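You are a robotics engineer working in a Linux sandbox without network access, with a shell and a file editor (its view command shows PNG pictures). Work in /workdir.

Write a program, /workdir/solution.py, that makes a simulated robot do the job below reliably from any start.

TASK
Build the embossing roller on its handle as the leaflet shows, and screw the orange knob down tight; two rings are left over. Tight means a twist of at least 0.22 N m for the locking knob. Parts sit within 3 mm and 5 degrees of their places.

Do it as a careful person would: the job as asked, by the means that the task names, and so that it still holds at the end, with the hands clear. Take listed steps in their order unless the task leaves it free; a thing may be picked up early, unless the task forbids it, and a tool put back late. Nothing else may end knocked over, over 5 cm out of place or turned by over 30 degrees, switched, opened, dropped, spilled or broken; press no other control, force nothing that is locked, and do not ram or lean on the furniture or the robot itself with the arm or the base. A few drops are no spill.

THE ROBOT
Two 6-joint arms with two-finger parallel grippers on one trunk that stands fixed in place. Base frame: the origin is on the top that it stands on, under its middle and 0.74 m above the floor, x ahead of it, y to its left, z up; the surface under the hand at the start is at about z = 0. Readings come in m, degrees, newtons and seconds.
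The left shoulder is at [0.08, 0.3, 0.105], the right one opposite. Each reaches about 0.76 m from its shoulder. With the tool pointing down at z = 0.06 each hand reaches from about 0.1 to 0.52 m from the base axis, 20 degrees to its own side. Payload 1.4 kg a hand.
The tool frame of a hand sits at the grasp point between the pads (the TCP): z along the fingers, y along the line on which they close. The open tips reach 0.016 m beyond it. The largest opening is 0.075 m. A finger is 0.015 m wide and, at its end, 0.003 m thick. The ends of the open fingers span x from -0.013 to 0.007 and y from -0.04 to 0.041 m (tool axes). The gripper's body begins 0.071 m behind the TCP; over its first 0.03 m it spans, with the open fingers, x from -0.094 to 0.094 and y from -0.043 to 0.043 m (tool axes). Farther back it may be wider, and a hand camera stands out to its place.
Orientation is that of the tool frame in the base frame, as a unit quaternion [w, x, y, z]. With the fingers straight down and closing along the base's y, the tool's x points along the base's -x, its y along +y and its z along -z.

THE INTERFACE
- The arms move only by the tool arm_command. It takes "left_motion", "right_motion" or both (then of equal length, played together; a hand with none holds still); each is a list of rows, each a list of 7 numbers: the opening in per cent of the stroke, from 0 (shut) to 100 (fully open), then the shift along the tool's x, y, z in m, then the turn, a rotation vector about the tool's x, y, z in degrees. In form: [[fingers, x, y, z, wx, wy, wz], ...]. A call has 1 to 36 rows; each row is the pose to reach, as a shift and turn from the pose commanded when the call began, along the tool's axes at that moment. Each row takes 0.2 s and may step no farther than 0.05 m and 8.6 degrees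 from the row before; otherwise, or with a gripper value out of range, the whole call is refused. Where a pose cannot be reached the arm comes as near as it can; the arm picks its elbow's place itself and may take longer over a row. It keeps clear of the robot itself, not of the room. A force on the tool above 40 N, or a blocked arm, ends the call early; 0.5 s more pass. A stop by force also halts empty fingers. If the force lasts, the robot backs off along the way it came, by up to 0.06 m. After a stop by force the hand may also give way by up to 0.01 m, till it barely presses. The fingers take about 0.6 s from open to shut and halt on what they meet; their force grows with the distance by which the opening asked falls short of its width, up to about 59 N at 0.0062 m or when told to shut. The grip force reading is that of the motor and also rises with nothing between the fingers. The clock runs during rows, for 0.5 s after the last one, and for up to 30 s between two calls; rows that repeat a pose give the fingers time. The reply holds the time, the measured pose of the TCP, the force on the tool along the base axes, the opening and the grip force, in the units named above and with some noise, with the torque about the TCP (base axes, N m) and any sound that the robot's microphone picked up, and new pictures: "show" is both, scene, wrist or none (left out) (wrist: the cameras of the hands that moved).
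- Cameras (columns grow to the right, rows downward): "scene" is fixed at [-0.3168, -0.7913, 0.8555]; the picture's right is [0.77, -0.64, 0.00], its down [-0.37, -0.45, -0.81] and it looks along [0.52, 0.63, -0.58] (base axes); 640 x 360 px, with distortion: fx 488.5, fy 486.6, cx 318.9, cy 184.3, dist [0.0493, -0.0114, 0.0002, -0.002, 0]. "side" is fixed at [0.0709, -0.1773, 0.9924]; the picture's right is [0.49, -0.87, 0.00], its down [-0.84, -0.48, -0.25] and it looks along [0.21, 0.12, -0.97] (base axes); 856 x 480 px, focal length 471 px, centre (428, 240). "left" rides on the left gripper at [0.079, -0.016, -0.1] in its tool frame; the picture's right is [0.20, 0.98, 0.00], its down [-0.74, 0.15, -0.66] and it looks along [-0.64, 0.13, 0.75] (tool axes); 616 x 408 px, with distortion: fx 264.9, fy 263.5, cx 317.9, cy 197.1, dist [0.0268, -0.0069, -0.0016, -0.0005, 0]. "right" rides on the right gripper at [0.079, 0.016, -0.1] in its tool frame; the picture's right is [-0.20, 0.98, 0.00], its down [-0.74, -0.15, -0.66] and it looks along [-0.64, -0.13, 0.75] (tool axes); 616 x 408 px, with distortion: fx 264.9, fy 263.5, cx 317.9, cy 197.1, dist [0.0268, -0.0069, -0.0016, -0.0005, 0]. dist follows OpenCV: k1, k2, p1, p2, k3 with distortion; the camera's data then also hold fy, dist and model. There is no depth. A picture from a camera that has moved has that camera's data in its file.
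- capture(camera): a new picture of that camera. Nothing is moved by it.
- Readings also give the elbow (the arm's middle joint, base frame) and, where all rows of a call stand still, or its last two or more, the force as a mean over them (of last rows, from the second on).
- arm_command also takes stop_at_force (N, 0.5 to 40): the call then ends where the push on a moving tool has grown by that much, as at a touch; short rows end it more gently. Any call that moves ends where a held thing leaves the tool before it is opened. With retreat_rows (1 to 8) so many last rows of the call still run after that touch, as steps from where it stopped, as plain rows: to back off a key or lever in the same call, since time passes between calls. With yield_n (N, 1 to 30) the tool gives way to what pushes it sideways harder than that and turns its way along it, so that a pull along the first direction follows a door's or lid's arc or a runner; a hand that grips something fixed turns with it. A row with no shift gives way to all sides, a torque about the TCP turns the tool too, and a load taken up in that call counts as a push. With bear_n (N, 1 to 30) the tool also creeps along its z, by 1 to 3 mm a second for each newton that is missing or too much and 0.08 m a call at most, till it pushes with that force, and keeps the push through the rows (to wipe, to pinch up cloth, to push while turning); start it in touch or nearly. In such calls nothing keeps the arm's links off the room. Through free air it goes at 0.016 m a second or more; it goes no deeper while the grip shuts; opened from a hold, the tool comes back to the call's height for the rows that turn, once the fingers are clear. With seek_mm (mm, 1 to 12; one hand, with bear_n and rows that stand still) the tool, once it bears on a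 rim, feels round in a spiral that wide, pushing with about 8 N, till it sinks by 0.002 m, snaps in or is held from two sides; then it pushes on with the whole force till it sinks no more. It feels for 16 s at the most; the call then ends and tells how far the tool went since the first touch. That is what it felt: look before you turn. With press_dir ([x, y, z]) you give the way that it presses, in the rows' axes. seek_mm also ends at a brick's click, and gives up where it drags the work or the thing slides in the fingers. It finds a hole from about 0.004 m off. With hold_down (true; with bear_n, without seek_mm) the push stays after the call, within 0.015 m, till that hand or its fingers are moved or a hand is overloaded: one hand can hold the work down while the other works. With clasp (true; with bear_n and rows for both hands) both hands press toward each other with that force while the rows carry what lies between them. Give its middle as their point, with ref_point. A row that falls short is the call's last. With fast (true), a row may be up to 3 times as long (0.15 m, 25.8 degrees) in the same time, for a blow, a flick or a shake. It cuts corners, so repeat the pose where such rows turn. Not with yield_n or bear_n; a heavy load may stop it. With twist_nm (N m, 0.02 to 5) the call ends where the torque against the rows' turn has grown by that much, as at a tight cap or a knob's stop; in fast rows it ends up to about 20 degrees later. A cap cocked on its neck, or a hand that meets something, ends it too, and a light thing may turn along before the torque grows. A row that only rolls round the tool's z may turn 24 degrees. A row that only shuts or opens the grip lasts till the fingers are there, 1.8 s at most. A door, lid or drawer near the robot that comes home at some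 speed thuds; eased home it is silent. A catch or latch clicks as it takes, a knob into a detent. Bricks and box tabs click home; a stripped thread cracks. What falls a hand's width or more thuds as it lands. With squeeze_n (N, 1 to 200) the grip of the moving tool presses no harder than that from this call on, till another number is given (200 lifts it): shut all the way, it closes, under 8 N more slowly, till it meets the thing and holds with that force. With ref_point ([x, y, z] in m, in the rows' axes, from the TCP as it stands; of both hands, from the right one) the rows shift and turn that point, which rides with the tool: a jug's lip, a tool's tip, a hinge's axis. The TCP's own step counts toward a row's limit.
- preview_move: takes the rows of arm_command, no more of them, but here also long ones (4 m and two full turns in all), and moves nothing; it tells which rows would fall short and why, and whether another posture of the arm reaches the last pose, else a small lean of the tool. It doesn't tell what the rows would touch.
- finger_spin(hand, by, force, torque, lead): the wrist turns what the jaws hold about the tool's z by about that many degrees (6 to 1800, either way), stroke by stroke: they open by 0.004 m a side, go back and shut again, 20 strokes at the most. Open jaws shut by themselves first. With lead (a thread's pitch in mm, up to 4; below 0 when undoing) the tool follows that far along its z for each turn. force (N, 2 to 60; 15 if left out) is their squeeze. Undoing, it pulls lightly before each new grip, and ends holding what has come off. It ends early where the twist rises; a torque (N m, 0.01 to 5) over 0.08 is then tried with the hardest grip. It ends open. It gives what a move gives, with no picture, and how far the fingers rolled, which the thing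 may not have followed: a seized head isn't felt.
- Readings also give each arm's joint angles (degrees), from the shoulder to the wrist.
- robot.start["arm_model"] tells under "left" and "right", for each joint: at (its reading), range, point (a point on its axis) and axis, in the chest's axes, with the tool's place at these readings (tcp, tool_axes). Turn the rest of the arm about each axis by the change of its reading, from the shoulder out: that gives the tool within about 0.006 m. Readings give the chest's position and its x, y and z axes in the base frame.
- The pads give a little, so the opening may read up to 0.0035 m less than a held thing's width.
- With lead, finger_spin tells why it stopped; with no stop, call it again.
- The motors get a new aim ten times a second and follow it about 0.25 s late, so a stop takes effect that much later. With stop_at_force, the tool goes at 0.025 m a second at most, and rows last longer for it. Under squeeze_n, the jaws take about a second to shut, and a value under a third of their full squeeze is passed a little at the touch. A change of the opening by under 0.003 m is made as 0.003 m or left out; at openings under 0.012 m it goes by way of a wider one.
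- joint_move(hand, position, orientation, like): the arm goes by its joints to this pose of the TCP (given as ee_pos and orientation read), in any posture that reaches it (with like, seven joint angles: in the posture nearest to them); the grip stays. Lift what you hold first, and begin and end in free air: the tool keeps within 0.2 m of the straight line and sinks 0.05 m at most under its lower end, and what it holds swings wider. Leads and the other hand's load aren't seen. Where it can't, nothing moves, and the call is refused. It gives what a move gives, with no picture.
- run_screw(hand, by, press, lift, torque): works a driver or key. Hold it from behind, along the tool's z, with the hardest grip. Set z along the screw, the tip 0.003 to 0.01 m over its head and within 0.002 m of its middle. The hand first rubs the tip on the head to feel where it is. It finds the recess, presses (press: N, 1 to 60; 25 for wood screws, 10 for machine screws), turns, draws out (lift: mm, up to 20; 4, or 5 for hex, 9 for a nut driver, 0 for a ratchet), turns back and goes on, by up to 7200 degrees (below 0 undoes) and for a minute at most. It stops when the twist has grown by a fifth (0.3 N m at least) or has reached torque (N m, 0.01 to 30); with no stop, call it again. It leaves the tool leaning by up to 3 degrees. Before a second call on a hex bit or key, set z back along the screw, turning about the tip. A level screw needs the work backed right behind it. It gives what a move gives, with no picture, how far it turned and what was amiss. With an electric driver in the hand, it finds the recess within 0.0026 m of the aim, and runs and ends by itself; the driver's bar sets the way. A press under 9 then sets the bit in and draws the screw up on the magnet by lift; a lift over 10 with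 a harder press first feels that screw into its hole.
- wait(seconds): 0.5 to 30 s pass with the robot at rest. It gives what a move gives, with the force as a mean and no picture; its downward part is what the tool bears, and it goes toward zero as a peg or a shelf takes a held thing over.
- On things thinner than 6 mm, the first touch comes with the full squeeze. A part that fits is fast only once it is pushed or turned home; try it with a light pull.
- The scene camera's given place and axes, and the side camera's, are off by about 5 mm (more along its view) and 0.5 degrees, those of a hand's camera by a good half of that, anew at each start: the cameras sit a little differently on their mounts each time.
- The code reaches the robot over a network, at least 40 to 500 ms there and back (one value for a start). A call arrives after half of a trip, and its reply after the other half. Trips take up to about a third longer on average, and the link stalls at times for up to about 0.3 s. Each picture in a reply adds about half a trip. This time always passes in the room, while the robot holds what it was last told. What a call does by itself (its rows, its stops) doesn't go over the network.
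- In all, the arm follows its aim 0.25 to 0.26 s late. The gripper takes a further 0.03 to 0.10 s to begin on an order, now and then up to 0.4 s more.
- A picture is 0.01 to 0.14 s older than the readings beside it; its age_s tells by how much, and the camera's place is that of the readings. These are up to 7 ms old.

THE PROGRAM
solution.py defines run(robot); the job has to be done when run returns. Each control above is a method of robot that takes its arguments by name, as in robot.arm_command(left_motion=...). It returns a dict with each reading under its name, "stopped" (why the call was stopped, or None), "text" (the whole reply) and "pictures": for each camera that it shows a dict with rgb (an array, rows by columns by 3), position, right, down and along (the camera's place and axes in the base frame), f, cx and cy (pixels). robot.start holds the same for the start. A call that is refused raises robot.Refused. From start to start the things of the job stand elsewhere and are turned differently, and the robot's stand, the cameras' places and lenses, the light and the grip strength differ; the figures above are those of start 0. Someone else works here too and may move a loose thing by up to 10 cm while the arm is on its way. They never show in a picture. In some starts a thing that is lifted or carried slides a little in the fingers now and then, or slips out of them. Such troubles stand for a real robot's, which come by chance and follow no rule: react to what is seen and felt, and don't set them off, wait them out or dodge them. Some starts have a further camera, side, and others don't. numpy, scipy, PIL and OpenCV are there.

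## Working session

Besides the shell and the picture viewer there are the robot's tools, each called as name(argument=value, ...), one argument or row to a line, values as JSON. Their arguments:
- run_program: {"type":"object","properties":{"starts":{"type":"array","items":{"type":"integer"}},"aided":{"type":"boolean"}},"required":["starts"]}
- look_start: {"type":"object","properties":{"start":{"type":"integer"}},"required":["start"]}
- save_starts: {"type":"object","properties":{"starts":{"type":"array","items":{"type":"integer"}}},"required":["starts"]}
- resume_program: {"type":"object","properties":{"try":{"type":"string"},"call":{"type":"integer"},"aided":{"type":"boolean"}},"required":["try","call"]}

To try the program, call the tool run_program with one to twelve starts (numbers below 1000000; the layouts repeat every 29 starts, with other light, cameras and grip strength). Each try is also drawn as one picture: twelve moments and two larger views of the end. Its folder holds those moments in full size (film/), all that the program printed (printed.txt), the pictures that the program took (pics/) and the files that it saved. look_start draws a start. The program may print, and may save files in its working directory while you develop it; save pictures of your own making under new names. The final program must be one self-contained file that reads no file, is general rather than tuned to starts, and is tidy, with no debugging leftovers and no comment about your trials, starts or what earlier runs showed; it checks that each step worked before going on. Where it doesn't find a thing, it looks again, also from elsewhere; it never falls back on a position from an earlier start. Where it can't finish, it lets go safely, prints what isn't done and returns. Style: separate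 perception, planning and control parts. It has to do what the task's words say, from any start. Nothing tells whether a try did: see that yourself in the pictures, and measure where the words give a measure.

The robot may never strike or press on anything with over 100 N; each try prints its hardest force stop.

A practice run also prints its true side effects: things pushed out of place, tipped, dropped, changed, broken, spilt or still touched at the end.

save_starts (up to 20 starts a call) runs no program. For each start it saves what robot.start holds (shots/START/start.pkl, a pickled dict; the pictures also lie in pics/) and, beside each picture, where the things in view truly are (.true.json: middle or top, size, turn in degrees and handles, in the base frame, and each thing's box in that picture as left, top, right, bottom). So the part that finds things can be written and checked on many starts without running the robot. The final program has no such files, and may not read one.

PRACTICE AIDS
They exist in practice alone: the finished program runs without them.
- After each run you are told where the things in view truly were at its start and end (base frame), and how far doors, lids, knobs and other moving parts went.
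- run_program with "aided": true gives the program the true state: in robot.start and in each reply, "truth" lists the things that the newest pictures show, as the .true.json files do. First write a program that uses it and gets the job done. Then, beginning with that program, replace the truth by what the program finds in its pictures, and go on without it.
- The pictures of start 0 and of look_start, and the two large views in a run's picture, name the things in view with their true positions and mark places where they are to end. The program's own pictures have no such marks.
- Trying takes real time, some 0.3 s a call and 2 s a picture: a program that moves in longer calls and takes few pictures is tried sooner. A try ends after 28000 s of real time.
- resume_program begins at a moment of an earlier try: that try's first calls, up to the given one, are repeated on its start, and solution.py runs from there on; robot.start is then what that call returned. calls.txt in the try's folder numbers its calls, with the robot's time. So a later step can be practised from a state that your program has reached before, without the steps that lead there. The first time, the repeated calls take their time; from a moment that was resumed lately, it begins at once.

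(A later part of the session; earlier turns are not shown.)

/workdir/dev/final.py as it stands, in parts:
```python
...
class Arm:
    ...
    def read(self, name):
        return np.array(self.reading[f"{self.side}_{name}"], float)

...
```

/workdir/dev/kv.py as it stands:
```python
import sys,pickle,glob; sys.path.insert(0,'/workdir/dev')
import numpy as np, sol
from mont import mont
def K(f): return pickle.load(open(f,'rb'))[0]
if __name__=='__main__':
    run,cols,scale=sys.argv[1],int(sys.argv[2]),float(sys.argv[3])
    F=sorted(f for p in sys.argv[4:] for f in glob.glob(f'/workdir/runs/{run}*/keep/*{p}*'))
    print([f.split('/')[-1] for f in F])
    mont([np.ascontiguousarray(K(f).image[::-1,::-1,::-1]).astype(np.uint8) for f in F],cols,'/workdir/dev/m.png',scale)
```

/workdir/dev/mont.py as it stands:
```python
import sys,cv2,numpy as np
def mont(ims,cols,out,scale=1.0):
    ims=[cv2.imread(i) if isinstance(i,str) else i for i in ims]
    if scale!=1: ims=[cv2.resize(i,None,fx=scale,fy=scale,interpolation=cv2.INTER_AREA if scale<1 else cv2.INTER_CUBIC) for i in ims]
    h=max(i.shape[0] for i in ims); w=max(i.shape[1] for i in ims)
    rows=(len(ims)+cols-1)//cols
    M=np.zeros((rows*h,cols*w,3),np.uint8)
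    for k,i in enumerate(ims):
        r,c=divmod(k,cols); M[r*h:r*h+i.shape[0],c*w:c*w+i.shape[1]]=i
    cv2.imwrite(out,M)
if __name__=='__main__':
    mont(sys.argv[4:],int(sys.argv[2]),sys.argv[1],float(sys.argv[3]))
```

run_program(
  starts=[418,419,420,421,422,423,424,425,426,427,428,429],
)

```text
start 418: the program ran to its end; ended at 1379 s after 647 calls; force stops 0; side effects: none; picture: runs/032_start418/film.png
truly, at the start (base frame, m): zigzag ring middle [0.29, -0.183, 0.005], turned 74.0 degrees; spacer ring middle [0.38, 0.029, 0.005], turned 84.0 degrees; stitch ring middle [0.36, -0.322, 0.005], turned -13.0 degrees; pearl ring middle [0.371, 0.143, 0.006], turned 92.0 degrees; fluted ring middle [0.483, -0.026, 0.01], turned 36.0 degrees; pearl ring middle [0.259, -0.292, 0.006], turned -178.0 degrees; stitch ring middle [0.327, -0.049, 0.005], turned -10.0 degrees; spacer ring middle [0.469, -0.224, 0.005], turned -70.0 degrees; zigzag ring middle [0.33, 0.228, 0.005], turned -46.0 degrees; locking knob middle [0.278, -0.115, 0.012], turned 84.0 degrees; l-letter tile middle [0.404, 0.296, 0.011], turned -97.0 degrees; i-letter tile middle [0.4, 0.348, 0.011], turned 178.0 degrees; y-letter tile middle [0.338, 0.296, 0.011], turned 179.0 degrees; y-letter tile middle [0.464, 0.293, 0.011], turned 98.0 degrees; rope ring middle [0.445, -0.324, 0.006], turned 63.0 degrees; b-letter tile middle [0.338, 0.35, 0.011], turned -97.0 degrees
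truly, at the end (base frame, m): zigzag ring middle [0.385, -0.11, 0.092], turned 47.0 degrees; spacer ring middle [0.385, -0.11, 0.172], turned 66.0 degrees; stitch ring middle [0.385, -0.11, 0.11], turned 19.0 degrees; pearl ring middle [0.385, -0.11, 0.153], turned 63.0 degrees; fluted ring middle [0.385, -0.11, 0.137], turned 60.0 degrees; pearl ring middle [0.385, -0.11, 0.121], turned -119.0 degrees; stitch ring middle [0.385, -0.11, 0.163], turned 56.0 degrees; spacer ring middle [0.385, -0.11, 0.101], turned -48.0 degrees; zigzag ring middle [0.385, -0.11, 0.182], turned -61.0 degrees; locking knob middle [0.385, -0.11, 0.198], turned 72.0 degrees; b-letter tile middle [0.338, 0.35, 0.011], turned -97.0 degrees; h-letter tile middle [0.272, 0.292, 0.011], turned -89.0 degrees; y-letter tile middle [0.338, 0.296, 0.011], turned 179.0 degrees; i-letter tile middle [0.4, 0.348, 0.011], turned 178.0 degrees; icing stamp middle [0.365, 0.5, 0.017], turned -90.0 degrees; l-letter tile middle [0.404, 0.296, 0.011], turned -97.0 degrees
The fingers did not get the zigzag.
The roller is built and its knob is tight; the twist read 0.58 N m.

start 419: the program ran to its end; ended at 1545 s after 670 calls; force stops 0; side effects: none; picture: runs/032_start419/film.png
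truly, at the start (base frame, m): zigzag ring middle [0.377, -0.137, 0.005], turned 103.0 degrees; spacer ring middle [0.27, 0.098, 0.005], turned 102.0 degrees; stitch ring middle [0.281, -0.219, 0.005], turned -162.0 degrees; pearl ring middle [0.316, 0.228, 0.006], turned -3.0 degrees; fluted ring middle [0.441, 0.124, 0.01], turned 106.0 degrees; pearl ring middle [0.258, -0.136, 0.006], turned -88.0 degrees; stitch ring middle [0.361, 0.136, 0.005], turned -55.0 degrees; spacer ring middle [0.463, -0.108, 0.005], turned 21.0 degrees; zigzag ring middle [0.19, 0.051, 0.005], turned -38.0 degrees; locking knob middle [0.277, -0.022, 0.012], turned -74.0 degrees; rope ring middle [0.445, -0.224, 0.006], turned 63.0 degrees; l-letter tile middle [0.404, 0.396, 0.011], turned -97.0 degrees; rope ring middle [0.449, 0.197, 0.006], turned 100.0 degrees; y-letter tile middle [0.338, 0.396, 0.011], turned 179.0 degrees; y-letter tile middle [0.464, 0.393, 0.011], turned 98.0 degrees; i-letter tile middle [0.4, 0.448, 0.011], turned 178.0 degrees
truly, at the end (base frame, m): zigzag ring middle [0.385, -0.01, 0.182], turned 105.0 degrees; spacer ring middle [0.385, -0.01, 0.101], turned 101.0 degrees; stitch ring middle [0.385, -0.01, 0.163], turned -143.0 degrees; pearl ring middle [0.385, -0.01, 0.121], turned -34.0 degrees; fluted ring middle [0.385, -0.01, 0.137], turned 104.0 degrees; pearl ring middle [0.385, -0.01, 0.153], turned -90.0 degrees; stitch ring middle [0.385, -0.01, 0.11], turned -74.0 degrees; spacer ring middle [0.385, -0.01, 0.172], turned 31.0 degrees; zigzag ring middle [0.385, -0.01, 0.092], turned -68.0 degrees; locking knob middle [0.385, -0.01, 0.198], turned -97.0 degrees; h-letter tile middle [0.272, 0.392, 0.011], turned -89.0 degrees; v-letter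 tile middle [0.277, 0.45, 0.011], turned 93.0 degrees; y-letter tile middle [0.338, 0.396, 0.011], turned 179.0 degrees; b-letter tile middle [0.338, 0.45, 0.011], turned -97.0 degrees; l-letter tile middle [0.404, 0.396, 0.011], turned -97.0 degrees; i-letter tile middle [0.4, 0.448, 0.011], turned 178.0 degrees
The zigzag no longer lies where it was seen.
The roller is built and its knob is tight; the twist read 0.58 N m.

start 420: the program ran to its end; ended at 1534 s after 682 calls; force stops 0; side effects: none; picture: runs/032_start420/film.png
truly, at the start (base frame, m): zigzag ring middle [0.324, -0.153, 0.005], turned -17.0 degrees; spacer ring middle [0.298, 0.038, 0.005], turned 52.0 degrees; stitch ring middle [0.347, -0.243, 0.005], turned 54.0 degrees; pearl ring middle [0.356, 0.19, 0.006], turned 84.0 degrees; fluted ring middle [0.46, 0.102, 0.01], turned -143.0 degrees; pearl ring middle [0.214, -0.193, 0.006], turned -130.0 degrees; stitch ring middle [0.229, 0.008, 0.005], turned 7.0 degrees; spacer ring middle [0.402, -0.107, 0.005], turned 143.0 degrees; zigzag ring middle [0.231, 0.158, 0.005], turned 1.0 degrees; locking knob middle [0.268, -0.29, 0.012], turned -140.0 degrees; rope ring middle [0.445, -0.224, 0.006], turned 63.0 degrees; l-letter tile middle [0.404, 0.396, 0.011], turned -97.0 degrees; rope ring middle [0.449, 0.197, 0.006], turned 100.0 degrees; y-letter tile middle [0.338, 0.396, 0.011], turned 179.0 degrees; y-letter tile middle [0.464, 0.393, 0.011], turned 98.0 degrees; i-letter tile middle [0.4, 0.448, 0.011], turned 178.0 degrees
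truly, at the end (base frame, m): zigzag ring middle [0.385, -0.01, 0.092], turned -6.0 degrees; spacer ring middle [0.385, -0.01, 0.101], turned 42.0 degrees; stitch ring middle [0.385, -0.01, 0.163], turned 81.0 degrees; pearl ring middle [0.385, -0.01, 0.121], turned 58.0 degrees; fluted ring middle [0.385, -0.01, 0.137], turned 104.0 degrees; pearl ring middle [0.385, -0.01, 0.153], turned -103.0 degrees; stitch ring middle [0.385, -0.01, 0.11], turned -15.0 degrees; spacer ring middle [0.385, -0.01, 0.172], turned 149.0 degrees; zigzag ring middle [0.385, -0.01, 0.182], turned -32.0 degrees; locking knob middle [0.385, -0.01, 0.198], turned -91.0 degrees; h-letter tile middle [0.272, 0.392, 0.011], turned -89.0 degrees; v-letter tile middle [0.277, 0.45, 0.011], turned 93.0 degrees; y-letter tile middle [0.338, 0.396, 0.011], turned 179.0 degrees; b-letter tile middle [0.338, 0.45, 0.011], turned -97.0 degrees; l-letter tile middle [0.404, 0.396, 0.011], turned -97.0 degrees; icing stamp middle [0.365, 0.6, 0.017], turned -90.0 degrees
The fluted could not be seated on the rod.
The fluted has slipped out of the hand.
The roller is built and its knob is tight; the twist read 0.56 N m.

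start 421: the program ran to its end; ended at 1473 s after 609 calls; force stops 0; side effects: none; picture: runs/032_start421/film.png
truly, at the start (base frame, m): zigzag ring middle [0.279, -0.084, 0.005], turned 66.0 degrees; spacer ring middle [0.219, 0.078, 0.005], turned 159.0 degrees; stitch ring middle [0.301, -0.218, 0.005], turned 164.0 degrees; pearl ring middle [0.376, 0.316, 0.006], turned 80.0 degrees; fluted ring middle [0.464, 0.108, 0.01], turned -152.0 degrees; pearl ring middle [0.154, -0.052, 0.006], turned -94.0 degrees; stitch ring middle [0.241, 0.013, 0.005], turned -10.0 degrees; spacer ring middle [0.374, -0.112, 0.005], turned -52.0 degrees; zigzag ring middle [0.308, 0.23, 0.005], turned 59.0 degrees; locking knob middle [0.475, -0.004, 0.012], turned -122.0 degrees; rope ring middle [0.445, -0.224, 0.006], turned 63.0 degrees; l-letter tile middle [0.404, 0.396, 0.011], turned -97.0 degrees; rope ring middle [0.449, 0.197, 0.006], turned 100.0 degrees; y-letter tile middle [0.338, 0.396, 0.011], turned 179.0 degrees; y-letter tile middle [0.464, 0.393, 0.011], turned 98.0 degrees; i-letter tile middle [0.4, 0.448, 0.011], turned 178.0 degrees
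truly, at the end (base frame, m): zigzag ring middle [0.385, -0.01, 0.092], turned 59.0 degrees; spacer ring middle [0.385, -0.01, 0.172], turned 129.0 degrees; stitch ring middle [0.385, -0.01, 0.163], turned -174.0 degrees; pearl ring middle [0.385, -0.01, 0.153], turned -30.0 degrees; fluted ring middle [0.385, -0.01, 0.137], turned -170.0 degrees; pearl ring middle [0.385, -0.01, 0.121], turned -65.0 degrees; stitch ring middle [0.385, -0.01, 0.11], turned -30.0 degrees; spacer ring middle [0.385, -0.01, 0.101], turned 0.0 degrees; zigzag ring middle [0.385, -0.01, 0.182], turned 27.0 degrees; locking knob middle [0.385, -0.01, 0.198], turned -171.0 degrees; h-letter tile middle [0.272, 0.392, 0.011], turned -89.0 degrees; v-letter tile middle [0.277, 0.45, 0.011], turned 93.0 degrees; y-letter tile middle [0.338, 0.396, 0.011], turned 179.0 degrees; b-letter tile middle [0.338, 0.45, 0.011], turned -97.0 degrees; l-letter tile middle [0.404, 0.396, 0.011], turned -97.0 degrees; i-letter tile middle [0.4, 0.448, 0.011], turned 178.0 degrees
The roller is built and its knob is tight; the twist read 0.61 N m.

start 422: the program ran to its end; ended at 1328 s after 610 calls; force stops 0; side effects: none; picture: runs/032_start422/film.png
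truly, at the start (base frame, m): zigzag ring middle [0.324, -0.13, 0.005], turned -7.0 degrees; spacer ring middle [0.261, 0.144, 0.005], turned -18.0 degrees; stitch ring middle [0.328, -0.219, 0.005], turned -148.0 degrees; pearl ring middle [0.402, 0.274, 0.006], turned 14.0 degrees; fluted ring middle [0.454, 0.087, 0.01], turned -62.0 degrees; pearl ring middle [0.152, -0.074, 0.006], turned -57.0 degrees; stitch ring middle [0.359, 0.104, 0.005], turned 94.0 degrees; spacer ring middle [0.479, -0.157, 0.005], turned 157.0 degrees; zigzag ring middle [0.266, 0.257, 0.005], turned -40.0 degrees; locking knob middle [0.254, 0.053, 0.012], turned 167.0 degrees; l-letter tile middle [0.404, 0.396, 0.011], turned -97.0 degrees; rope ring middle [0.445, -0.224, 0.006], turned 63.0 degrees; rope ring middle [0.449, 0.197, 0.006], turned 100.0 degrees; y-letter tile middle [0.338, 0.396, 0.011], turned 179.0 degrees; y-letter tile middle [0.464, 0.393, 0.011], turned 98.0 degrees; i-letter tile middle [0.4, 0.448, 0.011], turned 178.0 degrees
truly, at the end (base frame, m): zigzag ring middle [0.385, -0.01, 0.092], turned 1.0 degrees; spacer ring middle [0.385, -0.01, 0.172], turned -27.0 degrees; stitch ring middle [0.385, -0.01, 0.163], turned -129.0 degrees; pearl ring middle [0.385, -0.01, 0.153], turned -30.0 degrees; fluted ring middle [0.385, -0.01, 0.137], turned -82.0 degrees; pearl ring middle [0.385, -0.01, 0.121], turned -26.0 degrees; stitch ring middle [0.385, -0.01, 0.11], turned 98.0 degrees; spacer ring middle [0.385, -0.01, 0.101], turned -179.0 degrees; zigzag ring middle [0.385, -0.01, 0.182], turned -39.0 degrees; locking knob middle [0.385, -0.01, 0.198], turned 145.0 degrees; h-letter tile middle [0.272, 0.392, 0.011], turned -89.0 degrees; y-letter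 tile middle [0.338, 0.396, 0.011], turned 179.0 degrees; v-letter tile middle [0.277, 0.45, 0.011], turned 93.0 degrees; b-letter tile middle [0.338, 0.45, 0.011], turned -97.0 degrees; l-letter tile middle [0.404, 0.396, 0.011], turned -97.0 degrees; i-letter tile middle [0.4, 0.448, 0.011], turned 178.0 degrees
The roller is built and its knob is tight; the twist read 0.59 N m.

start 423: the program ran to its end; ended at 1583 s after 760 calls; force stops 0; side effects: none; picture: runs/032_start423/film.png
truly, at the start (base frame, m): zigzag ring middle [0.37, -0.088, 0.005], turned -6.0 degrees; spacer ring middle [0.321, 0.239, 0.005], turned -162.0 degrees; stitch ring middle [0.314, -0.152, 0.005], turned 177.0 degrees; pearl ring middle [0.33, 0.322, 0.006], turned 120.0 degrees; fluted ring middle [0.418, 0.108, 0.01], turned -86.0 degrees; pearl ring middle [0.216, -0.09, 0.006], turned -178.0 degrees; stitch ring middle [0.311, 0.124, 0.005], turned -66.0 degrees; spacer ring middle [0.416, -0.011, 0.005], turned -58.0 degrees; zigzag ring middle [0.126, 0.114, 0.005], turned 14.0 degrees; locking knob middle [0.23, 0.04, 0.012], turned -114.0 degrees; rope ring middle [0.399, 0.247, 0.006], turned 100.0 degrees; rope ring middle [0.395, -0.174, 0.006], turned 63.0 degrees; y-letter tile middle [0.414, 0.443, 0.011], turned 98.0 degrees; l-letter tile middle [0.354, 0.446, 0.011], turned -97.0 degrees; y-letter tile middle [0.288, 0.446, 0.011], turned 179.0 degrees; p-letter tile middle [0.419, 0.498, 0.011], turned 0.0 degrees
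truly, at the end (base frame, m): zigzag ring middle [0.335, 0.04, 0.092], turned 3.0 degrees; spacer ring middle [0.335, 0.04, 0.101], turned 157.0 degrees; stitch ring middle [0.335, 0.04, 0.11], turned -169.0 degrees; pearl ring middle [0.335, 0.04, 0.153], turned 69.0 degrees; fluted ring middle [0.335, 0.04, 0.137], turned -95.0 degrees; pearl ring middle [0.335, 0.04, 0.121], turned -159.0 degrees; stitch ring middle [0.335, 0.04, 0.163], turned -90.0 degrees; spacer ring middle [0.335, 0.04, 0.172], turned -175.0 degrees; zigzag ring middle [0.335, 0.04, 0.182], turned -17.0 degrees; locking knob middle [0.335, 0.04, 0.198], turned -149.0 degrees; l-letter tile middle [0.354, 0.446, 0.011], turned -97.0 degrees; b-letter tile middle [0.288, 0.5, 0.011], turned -97.0 degrees; v-letter tile middle [0.227, 0.5, 0.011], turned 93.0 degrees; i-letter tile middle [0.35, 0.498, 0.011], turned 178.0 degrees; p-letter tile middle [0.419, 0.498, 0.011], turned 0.0 degrees; rope ring middle [0.399, 0.247, 0.006], turned 100.0 degrees
The fingers did not get the stitch.
The stitch no longer lies where it was seen.
The spacer could not be seated on the rod.
The spacer has slipped out of the hand.
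The fingers did not get the spacer.
The roller is built and its knob is tight; the twist read 0.56 N m.

start 424: the program ran to its end; ended at 1414 s after 627 calls; force stops 0; side effects: none; picture: runs/032_start424/film.png
truly, at the start (base frame, m): zigzag ring middle [0.306, -0.048, 0.005], turned -164.0 degrees; spacer ring middle [0.182, 0.179, 0.005], turned 84.0 degrees; stitch ring middle [0.366, -0.264, 0.005], turned 141.0 degrees; pearl ring middle [0.376, 0.187, 0.006], turned -176.0 degrees; fluted ring middle [0.468, -0.009, 0.01], turned -112.0 degrees; pearl ring middle [0.261, -0.197, 0.006], turned -124.0 degrees; stitch ring middle [0.433, 0.096, 0.005], turned -73.0 degrees; spacer ring middle [0.477, -0.088, 0.005], turned -122.0 degrees; zigzag ring middle [0.268, 0.24, 0.005], turned 58.0 degrees; locking knob middle [0.223, -0.002, 0.012], turned -176.0 degrees; rope ring middle [0.445, -0.224, 0.006], turned 63.0 degrees; l-letter tile middle [0.404, 0.396, 0.011], turned -97.0 degrees; rope ring middle [0.449, 0.197, 0.006], turned 100.0 degrees; y-letter tile middle [0.338, 0.396, 0.011], turned 179.0 degrees; y-letter tile middle [0.464, 0.393, 0.011], turned 98.0 degrees; i-letter tile middle [0.4, 0.448, 0.011], turned 178.0 degrees
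truly, at the end (base frame, m): zigzag ring middle [0.385, -0.01, 0.092], turned -157.0 degrees; spacer ring middle [0.385, -0.01, 0.172], turned 68.0 degrees; stitch ring middle [0.385, -0.01, 0.11], turned 175.0 degrees; pearl ring middle [0.385, -0.011, 0.121], turned 160.0 degrees; fluted ring middle [0.385, -0.01, 0.137], turned -89.0 degrees; pearl ring middle [0.385, -0.01, 0.153], turned -80.0 degrees; stitch ring middle [0.385, -0.01, 0.163], turned -88.0 degrees; spacer ring middle [0.385, -0.011, 0.101], turned -109.0 degrees; zigzag ring middle [0.385, -0.01, 0.182], turned 58.0 degrees; locking knob middle [0.385, -0.01, 0.198], turned -171.0 degrees; h-letter tile middle [0.272, 0.392, 0.011], turned -89.0 degrees; v-letter tile middle [0.277, 0.45, 0.011], turned 93.0 degrees; y-letter tile middle [0.338, 0.396, 0.011], turned 179.0 degrees; b-letter tile middle [0.338, 0.45, 0.011], turned -97.0 degrees; l-letter tile middle [0.404, 0.396, 0.011], turned -97.0 degrees; i-letter tile middle [0.4, 0.448, 0.011], turned 178.0 degrees
The roller is built and its knob is tight; the twist read 0.58 N m.

start 425: the program ran to its end; ended at 1559 s after 642 calls; force stops 0; side effects: none; picture: runs/032_start425/film.png
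truly, at the start (base frame, m): zigzag ring middle [0.29, -0.145, 0.005], turned -73.0 degrees; spacer ring middle [0.35, 0.085, 0.005], turned 116.0 degrees; stitch ring middle [0.324, -0.233, 0.005], turned 178.0 degrees; pearl ring middle [0.266, 0.082, 0.006], turned -140.0 degrees; fluted ring middle [0.439, 0.006, 0.01], turned -103.0 degrees; pearl ring middle [0.203, -0.202, 0.006], turned -45.0 degrees; stitch ring middle [0.363, 0.019, 0.005], turned -91.0 degrees; spacer ring middle [0.422, -0.231, 0.005], turned 54.0 degrees; zigzag ring middle [0.225, 0.165, 0.005], turned 24.0 degrees; locking knob middle [0.194, -0.408, 0.012], turned 4.0 degrees; l-letter tile middle [0.404, 0.296, 0.011], turned -97.0 degrees; i-letter tile middle [0.4, 0.348, 0.011], turned 178.0 degrees; y-letter tile middle [0.338, 0.296, 0.011], turned 179.0 degrees; y-letter tile middle [0.464, 0.293, 0.011], turned 98.0 degrees; rope ring middle [0.445, -0.324, 0.006], turned 63.0 degrees; b-letter tile middle [0.338, 0.35, 0.011], turned -97.0 degrees
truly, at the end (base frame, m): zigzag ring middle [0.385, -0.11, 0.092], turned -78.0 degrees; spacer ring middle [0.385, -0.11, 0.172], turned 86.0 degrees; stitch ring middle [0.385, -0.11, 0.11], turned -171.0 degrees; pearl ring middle [0.385, -0.11, 0.153], turned 174.0 degrees; fluted ring middle [0.385, -0.11, 0.137], turned -106.0 degrees; pearl ring middle [0.385, -0.11, 0.121], turned -13.0 degrees; stitch ring middle [0.385, -0.11, 0.163], turned -112.0 degrees; spacer ring middle [0.385, -0.11, 0.101], turned 68.0 degrees; zigzag ring middle [0.385, -0.11, 0.182], turned -21.0 degrees; locking knob middle [0.385, -0.11, 0.198], turned 99.0 degrees; v-letter tile middle [0.277, 0.35, 0.011], turned 93.0 degrees; b-letter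 tile middle [0.338, 0.35, 0.011], turned -97.0 degrees; h-letter tile middle [0.272, 0.292, 0.011], turned -89.0 degrees; y-letter tile middle [0.338, 0.296, 0.011], turned 179.0 degrees; icing stamp middle [0.365, 0.5, 0.017], turned -90.0 degrees; i-letter tile middle [0.4, 0.348, 0.011], turned 178.0 degrees
The pearl no longer lies where it was seen.
The roller is built and its knob is tight; the twist read 0.62 N m.

start 426: the program ran to its end; ended at 1324 s after 613 calls; force stops 0; side effects: none; picture: runs/032_start426/film.png
truly, at the start (base frame, m): zigzag ring middle [0.342, -0.114, 0.005], turned -52.0 degrees; spacer ring middle [0.383, 0.121, 0.005], turned 114.0 degrees; stitch ring middle [0.281, -0.227, 0.005], turned 109.0 degrees; pearl ring middle [0.407, 0.291, 0.006], turned 67.0 degrees; fluted ring middle [0.326, 0.051, 0.01], turned -86.0 degrees; pearl ring middle [0.258, -0.093, 0.006], turned -54.0 degrees; stitch ring middle [0.458, 0.102, 0.005], turned 151.0 degrees; spacer ring middle [0.44, -0.064, 0.005], turned -1.0 degrees; zigzag ring middle [0.307, 0.224, 0.005], turned 48.0 degrees; locking knob middle [0.301, -0.019, 0.012], turned -170.0 degrees; l-letter tile middle [0.404, 0.396, 0.011], turned -97.0 degrees; rope ring middle [0.445, -0.224, 0.006], turned 63.0 degrees; rope ring middle [0.449, 0.197, 0.006], turned 100.0 degrees; y-letter tile middle [0.338, 0.396, 0.011], turned 179.0 degrees; y-letter tile middle [0.464, 0.393, 0.011], turned 98.0 degrees; i-letter tile middle [0.4, 0.448, 0.011], turned 178.0 degrees
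truly, at the end (base frame, m): zigzag ring middle [0.385, -0.01, 0.092], turned -48.0 degrees; spacer ring middle [0.385, -0.01, 0.172], turned 102.0 degrees; stitch ring middle [0.385, -0.01, 0.163], turned 160.0 degrees; pearl ring middle [0.385, -0.01, 0.121], turned 20.0 degrees; fluted ring middle [0.385, -0.01, 0.137], turned -89.0 degrees; pearl ring middle [0.385, -0.01, 0.153], turned -64.0 degrees; stitch ring middle [0.385, -0.01, 0.11], turned 131.0 degrees; spacer ring middle [0.385, -0.01, 0.101], turned 58.0 degrees; zigzag ring middle [0.385, -0.01, 0.182], turned 20.0 degrees; locking knob middle [0.385, -0.01, 0.198], turned -173.0 degrees; h-letter tile middle [0.272, 0.392, 0.011], turned -89.0 degrees; v-letter tile middle [0.277, 0.45, 0.011], turned 93.0 degrees; y-letter tile middle [0.338, 0.396, 0.011], turned 179.0 degrees; b-letter tile middle [0.338, 0.45, 0.011], turned -97.0 degrees; l-letter tile middle [0.404, 0.396, 0.011], turned -97.0 degrees; i-letter tile middle [0.4, 0.448, 0.011], turned 178.0 degrees
The roller is built and its knob is tight; the twist read 0.55 N m.

start 427: the program ran to its end; ended at 1476 s after 661 calls; force stops 0; side effects: none; picture: runs/032_start427/film.png
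truly, at the start (base frame, m): zigzag ring middle [0.264, -0.055, 0.005], turned 105.0 degrees; spacer ring middle [0.178, -0.013, 0.005], turned 145.0 degrees; stitch ring middle [0.371, -0.194, 0.005], turned 2.0 degrees; pearl ring middle [0.448, 0.115, 0.006], turned -102.0 degrees; fluted ring middle [0.46, 0.015, 0.01], turned -126.0 degrees; pearl ring middle [0.282, -0.143, 0.006], turned -129.0 degrees; stitch ring middle [0.304, 0.042, 0.005], turned -25.0 degrees; spacer ring middle [0.48, -0.056, 0.005], turned 26.0 degrees; zigzag ring middle [0.229, 0.194, 0.005], turned 51.0 degrees; locking knob middle [0.234, -0.22, 0.012], turned -126.0 degrees; rope ring middle [0.445, -0.224, 0.006], turned 63.0 degrees; l-letter tile middle [0.404, 0.396, 0.011], turned -97.0 degrees; rope ring middle [0.449, 0.197, 0.006], turned 100.0 degrees; y-letter tile middle [0.338, 0.396, 0.011], turned 179.0 degrees; y-letter tile middle [0.464, 0.393, 0.011], turned 98.0 degrees; i-letter tile middle [0.4, 0.448, 0.011], turned 178.0 degrees
truly, at the end (base frame, m): zigzag ring middle [0.385, -0.01, 0.092], turned 98.0 degrees; spacer ring middle [0.385, -0.01, 0.101], turned -178.0 degrees; stitch ring middle [0.385, -0.01, 0.163], turned 23.0 degrees; pearl ring middle [0.385, -0.01, 0.121], turned -122.0 degrees; fluted ring middle [0.385, -0.01, 0.137], turned -156.0 degrees; pearl ring middle [0.385, -0.01, 0.153], turned -123.0 degrees; stitch ring middle [0.385, -0.01, 0.11], turned -21.0 degrees; spacer ring middle [0.385, -0.01, 0.172], turned 36.0 degrees; zigzag ring middle [0.385, -0.01, 0.182], turned 17.0 degrees; locking knob middle [0.385, -0.01, 0.198], turned -120.0 degrees; h-letter tile middle [0.272, 0.392, 0.011], turned -89.0 degrees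; y-letter tile middle [0.338, 0.396, 0.011], turned 179.0 degrees; b-letter tile middle [0.338, 0.45, 0.011], turned -97.0 degrees; l-letter tile middle [0.404, 0.396, 0.011], turned -97.0 degrees; i-letter tile middle [0.4, 0.448, 0.011], turned 178.0 degrees; icing stamp middle [0.365, 0.6, 0.017], turned -90.0 degrees
The spacer no longer lies where it was seen.
The roller is built and its knob is tight; the twist read 0.64 N m.

start 428: the program ran to its end; ended at 1470 s after 690 calls; force stops 0; side effects: none; picture: runs/032_start428/film.png
truly, at the start (base frame, m): zigzag ring middle [0.334, -0.15, 0.005], turned -151.0 degrees; spacer ring middle [0.214, -0.017, 0.005], turned -171.0 degrees; stitch ring middle [0.191, -0.15, 0.005], turned -104.0 degrees; pearl ring middle [0.373, 0.249, 0.006], turned -139.0 degrees; fluted ring middle [0.468, 0.119, 0.01], turned -90.0 degrees; pearl ring middle [0.291, -0.067, 0.006], turned 137.0 degrees; stitch ring middle [0.359, 0.09, 0.005], turned -50.0 degrees; spacer ring middle [0.442, -0.126, 0.005], turned -139.0 degrees; zigzag ring middle [0.171, 0.148, 0.005], turned 46.0 degrees; locking knob middle [0.129, -0.141, 0.012], turned -178.0 degrees; rope ring middle [0.445, -0.224, 0.006], turned 63.0 degrees; l-letter tile middle [0.404, 0.396, 0.011], turned -97.0 degrees; rope ring middle [0.449, 0.197, 0.006], turned 100.0 degrees; y-letter tile middle [0.338, 0.396, 0.011], turned 179.0 degrees; y-letter tile middle [0.464, 0.393, 0.011], turned 98.0 degrees; i-letter tile middle [0.4, 0.448, 0.011], turned 178.0 degrees
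truly, at the end (base frame, m): zigzag ring middle [0.385, -0.011, 0.092], turned -138.0 degrees; spacer ring middle [0.385, -0.011, 0.101], turned -152.0 degrees; stitch ring middle [0.385, -0.01, 0.163], turned -116.0 degrees; pearl ring middle [0.385, -0.011, 0.153], turned -172.0 degrees; fluted ring middle [0.385, -0.011, 0.137], turned -107.0 degrees; pearl ring middle [0.385, -0.011, 0.121], turned 151.0 degrees; stitch ring middle [0.385, -0.011, 0.11], turned -40.0 degrees; spacer ring middle [0.385, -0.01, 0.172], turned -126.0 degrees; zigzag ring middle [0.385, -0.01, 0.182], turned 12.0 degrees; locking knob middle [0.385, -0.01, 0.198], turned -168.0 degrees; h-letter tile middle [0.272, 0.392, 0.011], turned -89.0 degrees; v-letter tile middle [0.277, 0.45, 0.011], turned 93.0 degrees; y-letter tile middle [0.338, 0.396, 0.011], turned 179.0 degrees; b-letter tile middle [0.338, 0.45, 0.011], turned -97.0 degrees; l-letter tile middle [0.404, 0.396, 0.011], turned -97.0 degrees; i-letter tile middle [0.4, 0.448, 0.011], turned 178.0 degrees
The fingers did not get the pearl.
The pearl no longer lies where it was seen.
The fingers did not get the stitch.
The roller is built and its knob is tight; the twist read 0.63 N m.

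start 429: the program ran to its end; ended at 1293 s after 605 calls; force stops 0; side effects: none; picture: runs/032_start429/film.png
truly, at the start (base frame, m): zigzag ring middle [0.226, -0.088, 0.005], turned 162.0 degrees; spacer ring middle [0.176, 0.072, 0.005], turned -27.0 degrees; stitch ring middle [0.421, -0.268, 0.005], turned 171.0 degrees; pearl ring middle [0.305, 0.26, 0.006], turned -153.0 degrees; fluted ring middle [0.414, 0.128, 0.01], turned -126.0 degrees; pearl ring middle [0.138, -0.122, 0.006], turned -73.0 degrees; stitch ring middle [0.287, 0.137, 0.005], turned -145.0 degrees; spacer ring middle [0.437, 0.036, 0.005], turned 32.0 degrees; zigzag ring middle [0.195, 0.228, 0.005], turned 29.0 degrees; locking knob middle [0.208, -0.018, 0.012], turned 58.0 degrees; rope ring middle [0.399, 0.247, 0.006], turned 100.0 degrees; rope ring middle [0.395, -0.174, 0.006], turned 63.0 degrees; y-letter tile middle [0.414, 0.443, 0.011], turned 98.0 degrees; l-letter tile middle [0.354, 0.446, 0.011], turned -97.0 degrees; y-letter tile middle [0.288, 0.446, 0.011], turned 179.0 degrees; p-letter tile middle [0.419, 0.498, 0.011], turned 0.0 degrees
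truly, at the end (base frame, m): zigzag ring middle [0.335, 0.04, 0.092], turned 162.0 degrees; spacer ring middle [0.335, 0.04, 0.101], turned -48.0 degrees; stitch ring middle [0.335, 0.04, 0.11], turned -149.0 degrees; pearl ring middle [0.335, 0.04, 0.121], turned 170.0 degrees; fluted ring middle [0.335, 0.04, 0.137], turned -147.0 degrees; pearl ring middle [0.335, 0.04, 0.153], turned -62.0 degrees; stitch ring middle [0.335, 0.04, 0.163], turned -145.0 degrees; spacer ring middle [0.335, 0.04, 0.172], turned 29.0 degrees; zigzag ring middle [0.335, 0.04, 0.182], turned 9.0 degrees; locking knob middle [0.335, 0.04, 0.199], turned 70.0 degrees; y-letter tile middle [0.288, 0.446, 0.011], turned 179.0 degrees; h-letter tile middle [0.222, 0.442, 0.011], turned -89.0 degrees; l-letter tile middle [0.354, 0.446, 0.011], turned -97.0 degrees; b-letter tile middle [0.288, 0.5, 0.011], turned -97.0 degrees; v-letter tile middle [0.227, 0.5, 0.011], turned 93.0 degrees; i-letter tile middle [0.35, 0.498, 0.011], turned 178.0 degrees
The fingers did not get the zigzag.
The zigzag no longer lies where it was seen.
The zigzag no longer lies where it was seen.
The roller is built and its knob is tight; the twist read 0.58 N m.
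```

```bash
cd /workdir; python3 dev/summ.py 032 | sed -E 's/<[0-9]+:None[^>]*>/OOR/g; s/ [a-z]{4}[LR]:[12]\/[1234]//g' | cut -c1-520
```

```text
032_start418 parts12 pearR:3/2 stitR(s-80p33c2.0):1/2 zigzR(s10p38c2.0) <384:NOT BETWEEN FINGERS> zigzL(s-70p28c1.7) setdown knobR gap0.0091 gap0.0010 <647:END> strokes 24 tight 4 0.49 0.54 0.58
032_start419 parts12 zigzR <36:NOT SEEN> knobL gap0.0101 gap0.0012 <670:END> strokes 26 tight 6 0.45 0.54 0.58
032_start420 parts12 zigzR <77:BLOCKED [ 0.3901 -0.00>:2/4 flutL <259:row 9 (left hand): the held thing left the tool;> <261:NOT SEATED lost> <262:LOST fluted> parts8 knobR gap0.0093 gap0.0010 <682:END> strokes 24 tight 8 0.41 0.52 0.56
032_start421 parts12 knobR(s20p28c1.8) gap0.0104 gap0.0012 <609:END> strokes 24 tight 6 0.49 0.51 0.61
032_start422 parts12 knobL gap0.0104 gap0.0002 <610:END> strokes 26 tight 11 0.51 0.52 0.59
032_start423 parts12 stitL stitL(s-30p38c2.5) <335:NOT SEEN> spacR <404:row 17 (right hand): the held thing left the tool;> <405:NOT SEATED lost> <406:LOST spacer> parts5 spacR(s0p30c1.7) spacR(s80p35c2.9) spacL(s40p28c2.5):1/3 knobR gap0.0093 gap0.0009 <760:END> strokes 25 tight 4 0.47 0.51 0.56
032_start424 parts12 flutR(s0p16c1.5) setdown flutL:1/6 knobL gap0.0098 gap0.0007 <627:END> strokes 24 tight 1 0.58
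032_start425 parts12 pearR <152:NOT SEEN> parts7 zigzR:3/3 knobR(s-50p28c1.5) gap0.0096 gap0.0007 <642:END> strokes 24 tight 4 0.52 0.53 0.62
032_start426 parts12 spacR(s-50p16c2.0) setdown knobR gap0.0095 gap0.0006 <613:END> strokes 24 tight 6 0.53 0.53 0.55
032_start427 parts12 flutL(s20p16c2.0) setdown spacL <113:NOT SEEN> knobL gap0.0102 gap0.0019 <661:END> strokes 26 tight 8 0.07 0.53 0.64
032_start428 parts12 pearL <170:NOT BETWEEN FINGERS> pearL <173:NOT SEEN> pearL(s0p32c1.9):2/3 parts7 stitR <366:NOT BETWEEN FINGERS> knobL gap0.0099 gap0.0007 <690:END> strokes 26 tight 2 0.44 0.63
032_start429 parts13 zigzL <47:NOT BETWEEN FINGERS> zigzR <51:NOT SEEN> pearL(s20p28c2.2):2/3 zigzL <391:NOT SEEN> knobL gap0.0103 gap0.0008 <605:END> strokes 24 tight 6 0.47 0.53 0.58
```

```bash
cd /workdir; f(){ echo "== $1"; grep -vE "sink|move|settle|slide|fit_outline|rod_offset|slid|shift|regrip|stroke|tighten|close up|ring_on|CHECK" runs/$1/dev.txt | awk -F'[][ ]' -v a=$2 -v b=$3 '$2>=a && $2<=b' | cut -c1-${4:-130}; }; f 032_start418 368 420; f 032_start423 290 340; f 032_start423 400 560; f 032_start428 350 380; grep parts runs/032_start429/dev.txt runs/031_start415/dev.txt runs/031_start407/dev.txt | grep -oE "zigzag', \[[^]]*\]" | tr '\n' ' '
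```

```text
== 032_start418
[373 t700] MOUNTED spacer ([], [])
[373 t700] pick zigzag [0.3238 0.235 ] right 10 38 2.048
[376 t716] seen [-0.9127  2.7008]
[384 t729] NOT BETWEEN FINGERS
[385 t732] pick zigzag [0.3229 0.2377] left -70 28 1.69
[389 t752] seen [ 3.6186 -7.4715]
[400 t768] touch z 1.946 miss [-4.484   0.6463]
[409 t779] touch z 2.071 miss [-1.2437 -0.3355]
[411 t781] width 0.0456 ahead -0.3063
[412 t784] set down Part(kind='zigzag', place=array([0.2067, 0.0025]))
== 032_start423
[292 t556] MOUNTED pearl ([], [])
[292 t556] pick stitch [0.3086 0.1293] left -30 33 0.5586
[295 t568] seen [ 3.0106 -3.6075]
[306 t582] touch z 2.858 miss [-3.317   0.9805]
[317 t595] touch z 2.845 miss [11.6028 -0.4581]
[329 t610] touch z 2.567 miss [ 1.8829 -0.6127]
[331 t614] width 0 ahead 2.982
[333 t617] pick stitch [0.3126 0.1167] left -30 38 2.486
[335 t622] new part stitch [0.3633 0.172 ]
[335 t622] NOT SEEN
[335 t622] pick stitch [0.3633 0.172 ] left 0 28 0.01079
[337 t632] seen [-0.0222 -0.1675]
== 032_start423
[400 t734] touch z 0.9343 miss [ 0.4811 -0.5471]
[402 t737] width 0.0319 ahead 2.021
[404 t744]    reply: arm_command stopped in row 17 (right hand): the held thing left the tool; the commanded pose is now the measu
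[405 t745] NOT SEATED lost
[406 t747] LOST spacer
[451 t838] parts [('zigzag', [0.125, 0.115]), ('rope', [0.392, 0.253]), ('knob', [0.232, 0.041]), ('rope', [0.396, -0.167]), ('spa
[454 t852] pick spacer [ 0.3925 -0.0148] right 0 30 1.662
[456 t858] seen [-0.944   2.8009]
[466 t873] touch z 4.342 miss [-11.2761   0.7279]
[475 t885] touch z 6.056 miss [-5.1585 -0.9198]
[483 t895] touch z 8.402 miss [-4.4946 -1.0897]
[490 t904] touch z 7.474 miss [ 0.4654 -0.1704]
[492 t908] width 0 ahead 1.82
[494 t912] pick spacer [ 0.3785 -0.0227] right 80 35 2.858
[496 t921] seen [14.6545  6.3184]
[496 t921] pick spacer [ 0.3932 -0.0164] left 40 28 2.46
[501 t945] seen [0.3276 1.2697]
[515 t966] touch z 2.281 miss [-2.368  -1.1484]
[517 t970] width 0.0316 ahead -1.55
[542 t1013] MOUNTED spacer ([], [])
[542 t1013] pick zigzag [0.1247 0.1146] right 0 30 0.1207
[545 t1024] seen [-2.1879 -0.9961]
[558 t1042] touch z 4.081 miss [-0.4221 -2.7035]
[560 t1045] width 0.0453 ahead 0.1764
== 032_start428
[356 t690] MOUNTED pearl ([], [])
[356 t690] pick stitch [ 0.2014 -0.1463] right -30 30 0.7486
[359 t702] seen [2.3864 1.0348]
[366 t714] NOT BETWEEN FINGERS
[367 t716] pick stitch [ 0.2037 -0.1452] left 40 32 0.7916
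[371 t732] seen [ 0.0507 -5.5706]
zigzag', [0.197, 0.228] zigzag', [0.14, -0.122] zigzag', [0.228, -0.089] zigzag', [0.217, 0.21] zigzag', [0.212, -0.119] zigzag', [0.296, 0.092] zigzag', [0.184, 0.147] zigzag', [0.265, -0.095] zigzag', [0.209, -0.456] 
```

```bash
cd /workdir/dev; cat > z21.py <<'EOF'
from kv import *
import cv2
ims=[]
for p in sys.argv[1:]:
    r,n=p.split(':'); f=glob.glob(f'/workdir/runs/{r}*/keep/{int(n):04d}_*')[0]; v=K(f); v=v[0] if isinstance(v,tuple) else v
    im=np.ascontiguousarray(v.image[::-1,::-1,::-1]).clip(0,255).astype(np.uint8); cv2.putText(im,p[-9:],(5,30),0,1,(0,0,255),2); ims.append(im)
mont(ims,3,'m.png',.8)
EOF
ls ../runs/032_start423/keep | awk -F_ '$1>=300 && $1<=540' | tr '\n' ' '; python3 z21.py 032_start418:384 032_start428:366 032_start429:391 032_start428:170 032_start429:47 032_start423:335
```

```text
0306_low_stitch.pkl 0317_low_stitch.pkl 0329_low_stitch.pkl 0331_low_stitch.pkl 0335_hover_stitch.pkl 0337_hover_stitch.pkl 0350_low_stitch.pkl 0352_low_stitch.pkl 0355_high_stitch.pkl 0360_own_stitch.pkl 0363_own_stitch.pkl 0378_hover_spacer.pkl 0390_low_spacer.pkl 0400_low_spacer.pkl 0402_low_spacer.pkl 0405_high_spacer.pkl 0451_round.pkl 0456_hover_spacer.pkl 0466_low_spacer.pkl 0475_low_spacer.pkl 0483_low_spacer.pkl 0490_low_spacer.pkl 0492_low_spacer.pkl 0496_hover_spacer.pkl 0501_hover_spacer.pkl 0515_low_spacer.pkl 0517_low_spacer.pkl 0520_high_spacer.pkl 0525_own_spacer.pkl 0528_own_spacer.pkl 0531_own_spacer.pkl 
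```

View /workdir/dev/m.png

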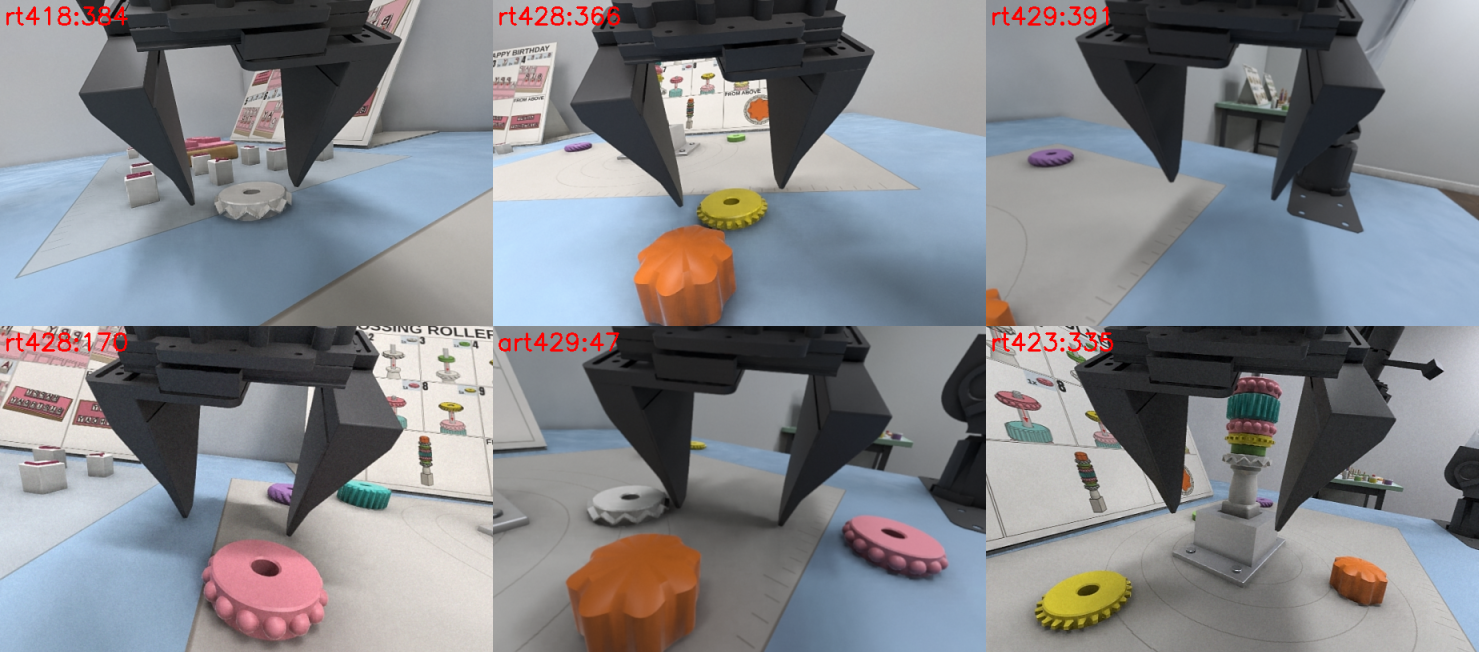

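```bash
cd /workdir; f(){ echo "== $1"; grep -E "sink|settle|slide|touch" runs/$1/dev.txt | awk -F'[][ ]' -v a=$2 -v b=$3 '$2>=a && $2<=b' | sed -E 's/ t[0-9]+\]//; s/ +/ /g' | cut -c1-90; }; f 032_start418 376 384; f 032_start428 359 366; f 032_start423 456 483;  f 032_start423 306 329; python3 - <<'EOF'
import glob,re,numpy as np
z=[float(m.group(1)) for f in glob.glob('/workdir/runs/03[12]*/dev.txt') for m in re.finditer(r'touch z (\S+)',open(f).read())]
print(len(z),np.histogram(z,[-10,-4,-2,0,2,4,6,8,10,14,20,60])[0])
EOF
cd dev; python3 z21.py 032_start423:306 032_start423:317 032_start423:331 032_start423:466 032_start423:483 032_start423:492
```

```text
== 032_start418
[377 slide right err [-0.3598 -1.6358 -2.0235] F [0. 0.6 1.2]
[378 settle [ 4.9431 1.1547 -2.6902]
[379 settle [-0.2419 -1.5724 2.2291]
[380 sink 2.917 2.948 [0.2 1.1 1.2]
[381 sink 5.833 2.857 [ 0.3 -0.2 0.8]
[382 sink 8.75 3.487 [-0.2 1.6 1.4]
== 032_start428
[360 slide right err [-0.3608 0.0234 -0.368 ] F [ 0.2 -0.4 1.3]
[361 settle [-0.6082 -1.4098 -5.8833]
[362 settle [-0.6087 0.8599 1.937 ]
[363 sink 2.917 2.105 [-0.4 0.6 1.7]
[364 sink 5.833 5.029 [-0.4 0.6 1.5]
== 032_start423
[457 slide right err [ 0.4659 -0.3721 1.4061] F [ 1.1 -1.1 1.7]
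[458 settle [ 1.7146 -1.4456 -5.7546]
[459 settle [-0.1283 -1.183 -0.6582]
[460 sink 2.917 0.2138 [0.4 0. 1.2]
[461 sink 5.833 0.6371 [0.1 0. 1.7]
[462 sink 8.75 1.964 [ 0. -0.1 1. ]
[463 sink 11.67 2.89 [-0.6 -0.2 2.4]
[464 sink 14.58 3.515 [-0.1 -1.5 2.5]
[466 touch z 4.342 miss [-11.2761 0.7279]
[469 sink 2.917 0.02221 [0.4 0.4 1.2]
[470 sink 5.833 0.03247 [-0.4 -0.2 1.4]
[471 sink 8.75 1.86 [-1.2 -0.1 4.9]
[472 sink 11.67 2.32 [-0.6 -0.4 5.3]
[473 sink 14.58 5.135 [-1.1 -0.1 6.4]
[475 touch z 6.056 miss [-5.1585 -0.9198]
[478 sink 2.917 0.02568 [0.6 0.5 0.4]
[479 sink 5.833 0.1379 [0.4 0.1 2.9]
[480 sink 8.75 2.858 [-0.2 -0.3 4.8]
[481 sink 11.67 5.587 [-1. -1.1 6.5]
[483 touch z 8.402 miss [-4.4946 -1.0897]
== 032_start423
[306 touch z 2.858 miss [-3.317 0.9805]
[309 sink 2.917 -0.8168 [-0.3 -0.4 0.6]
[310 sink 5.833 0.1619 [-0.7 -0.7 1.6]
[311 sink 8.75 -0.04701 [0.3 0. 1.4]
[312 sink 11.67 -0.3663 [-0.7 -0.6 1. ]
[313 sink 14.58 -0.6882 [-0.2 -0.4 1.5]
[314 sink 17.5 1.533 [ 0.3 -0.2 2.1]
[315 sink 20.42 4.155 [0.1 1.5 6.5]
[317 touch z 2.845 miss [11.6028 -0.4581]
[320 sink 2.917 -1.533 [-0.5 -0.8 0.7]
[321 sink 5.833 -1.556 [-0.1 -0.3 1.2]
[322 sink 8.75 -0.571 [-0.2 0. 1.1]
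[323 sink 11.67 -0.6984 [-0.6 -0.2 2. ]
[324 sink 14.58 -0.9104 [-0.9 -0.1 1.9]
[325 sink 17.5 -0.7091 [-1.1 0.8 4.2]
[326 sink 20.42 2.008 [-0.4 1.2 5.6]
[327 sink 23.33 4.641 [-1.1 3.3 8.3]
[329 touch z 2.567 miss [ 1.8829 -0.6127]
363 [  0   5  32  85 131  50  39   9   8   0   4]
```

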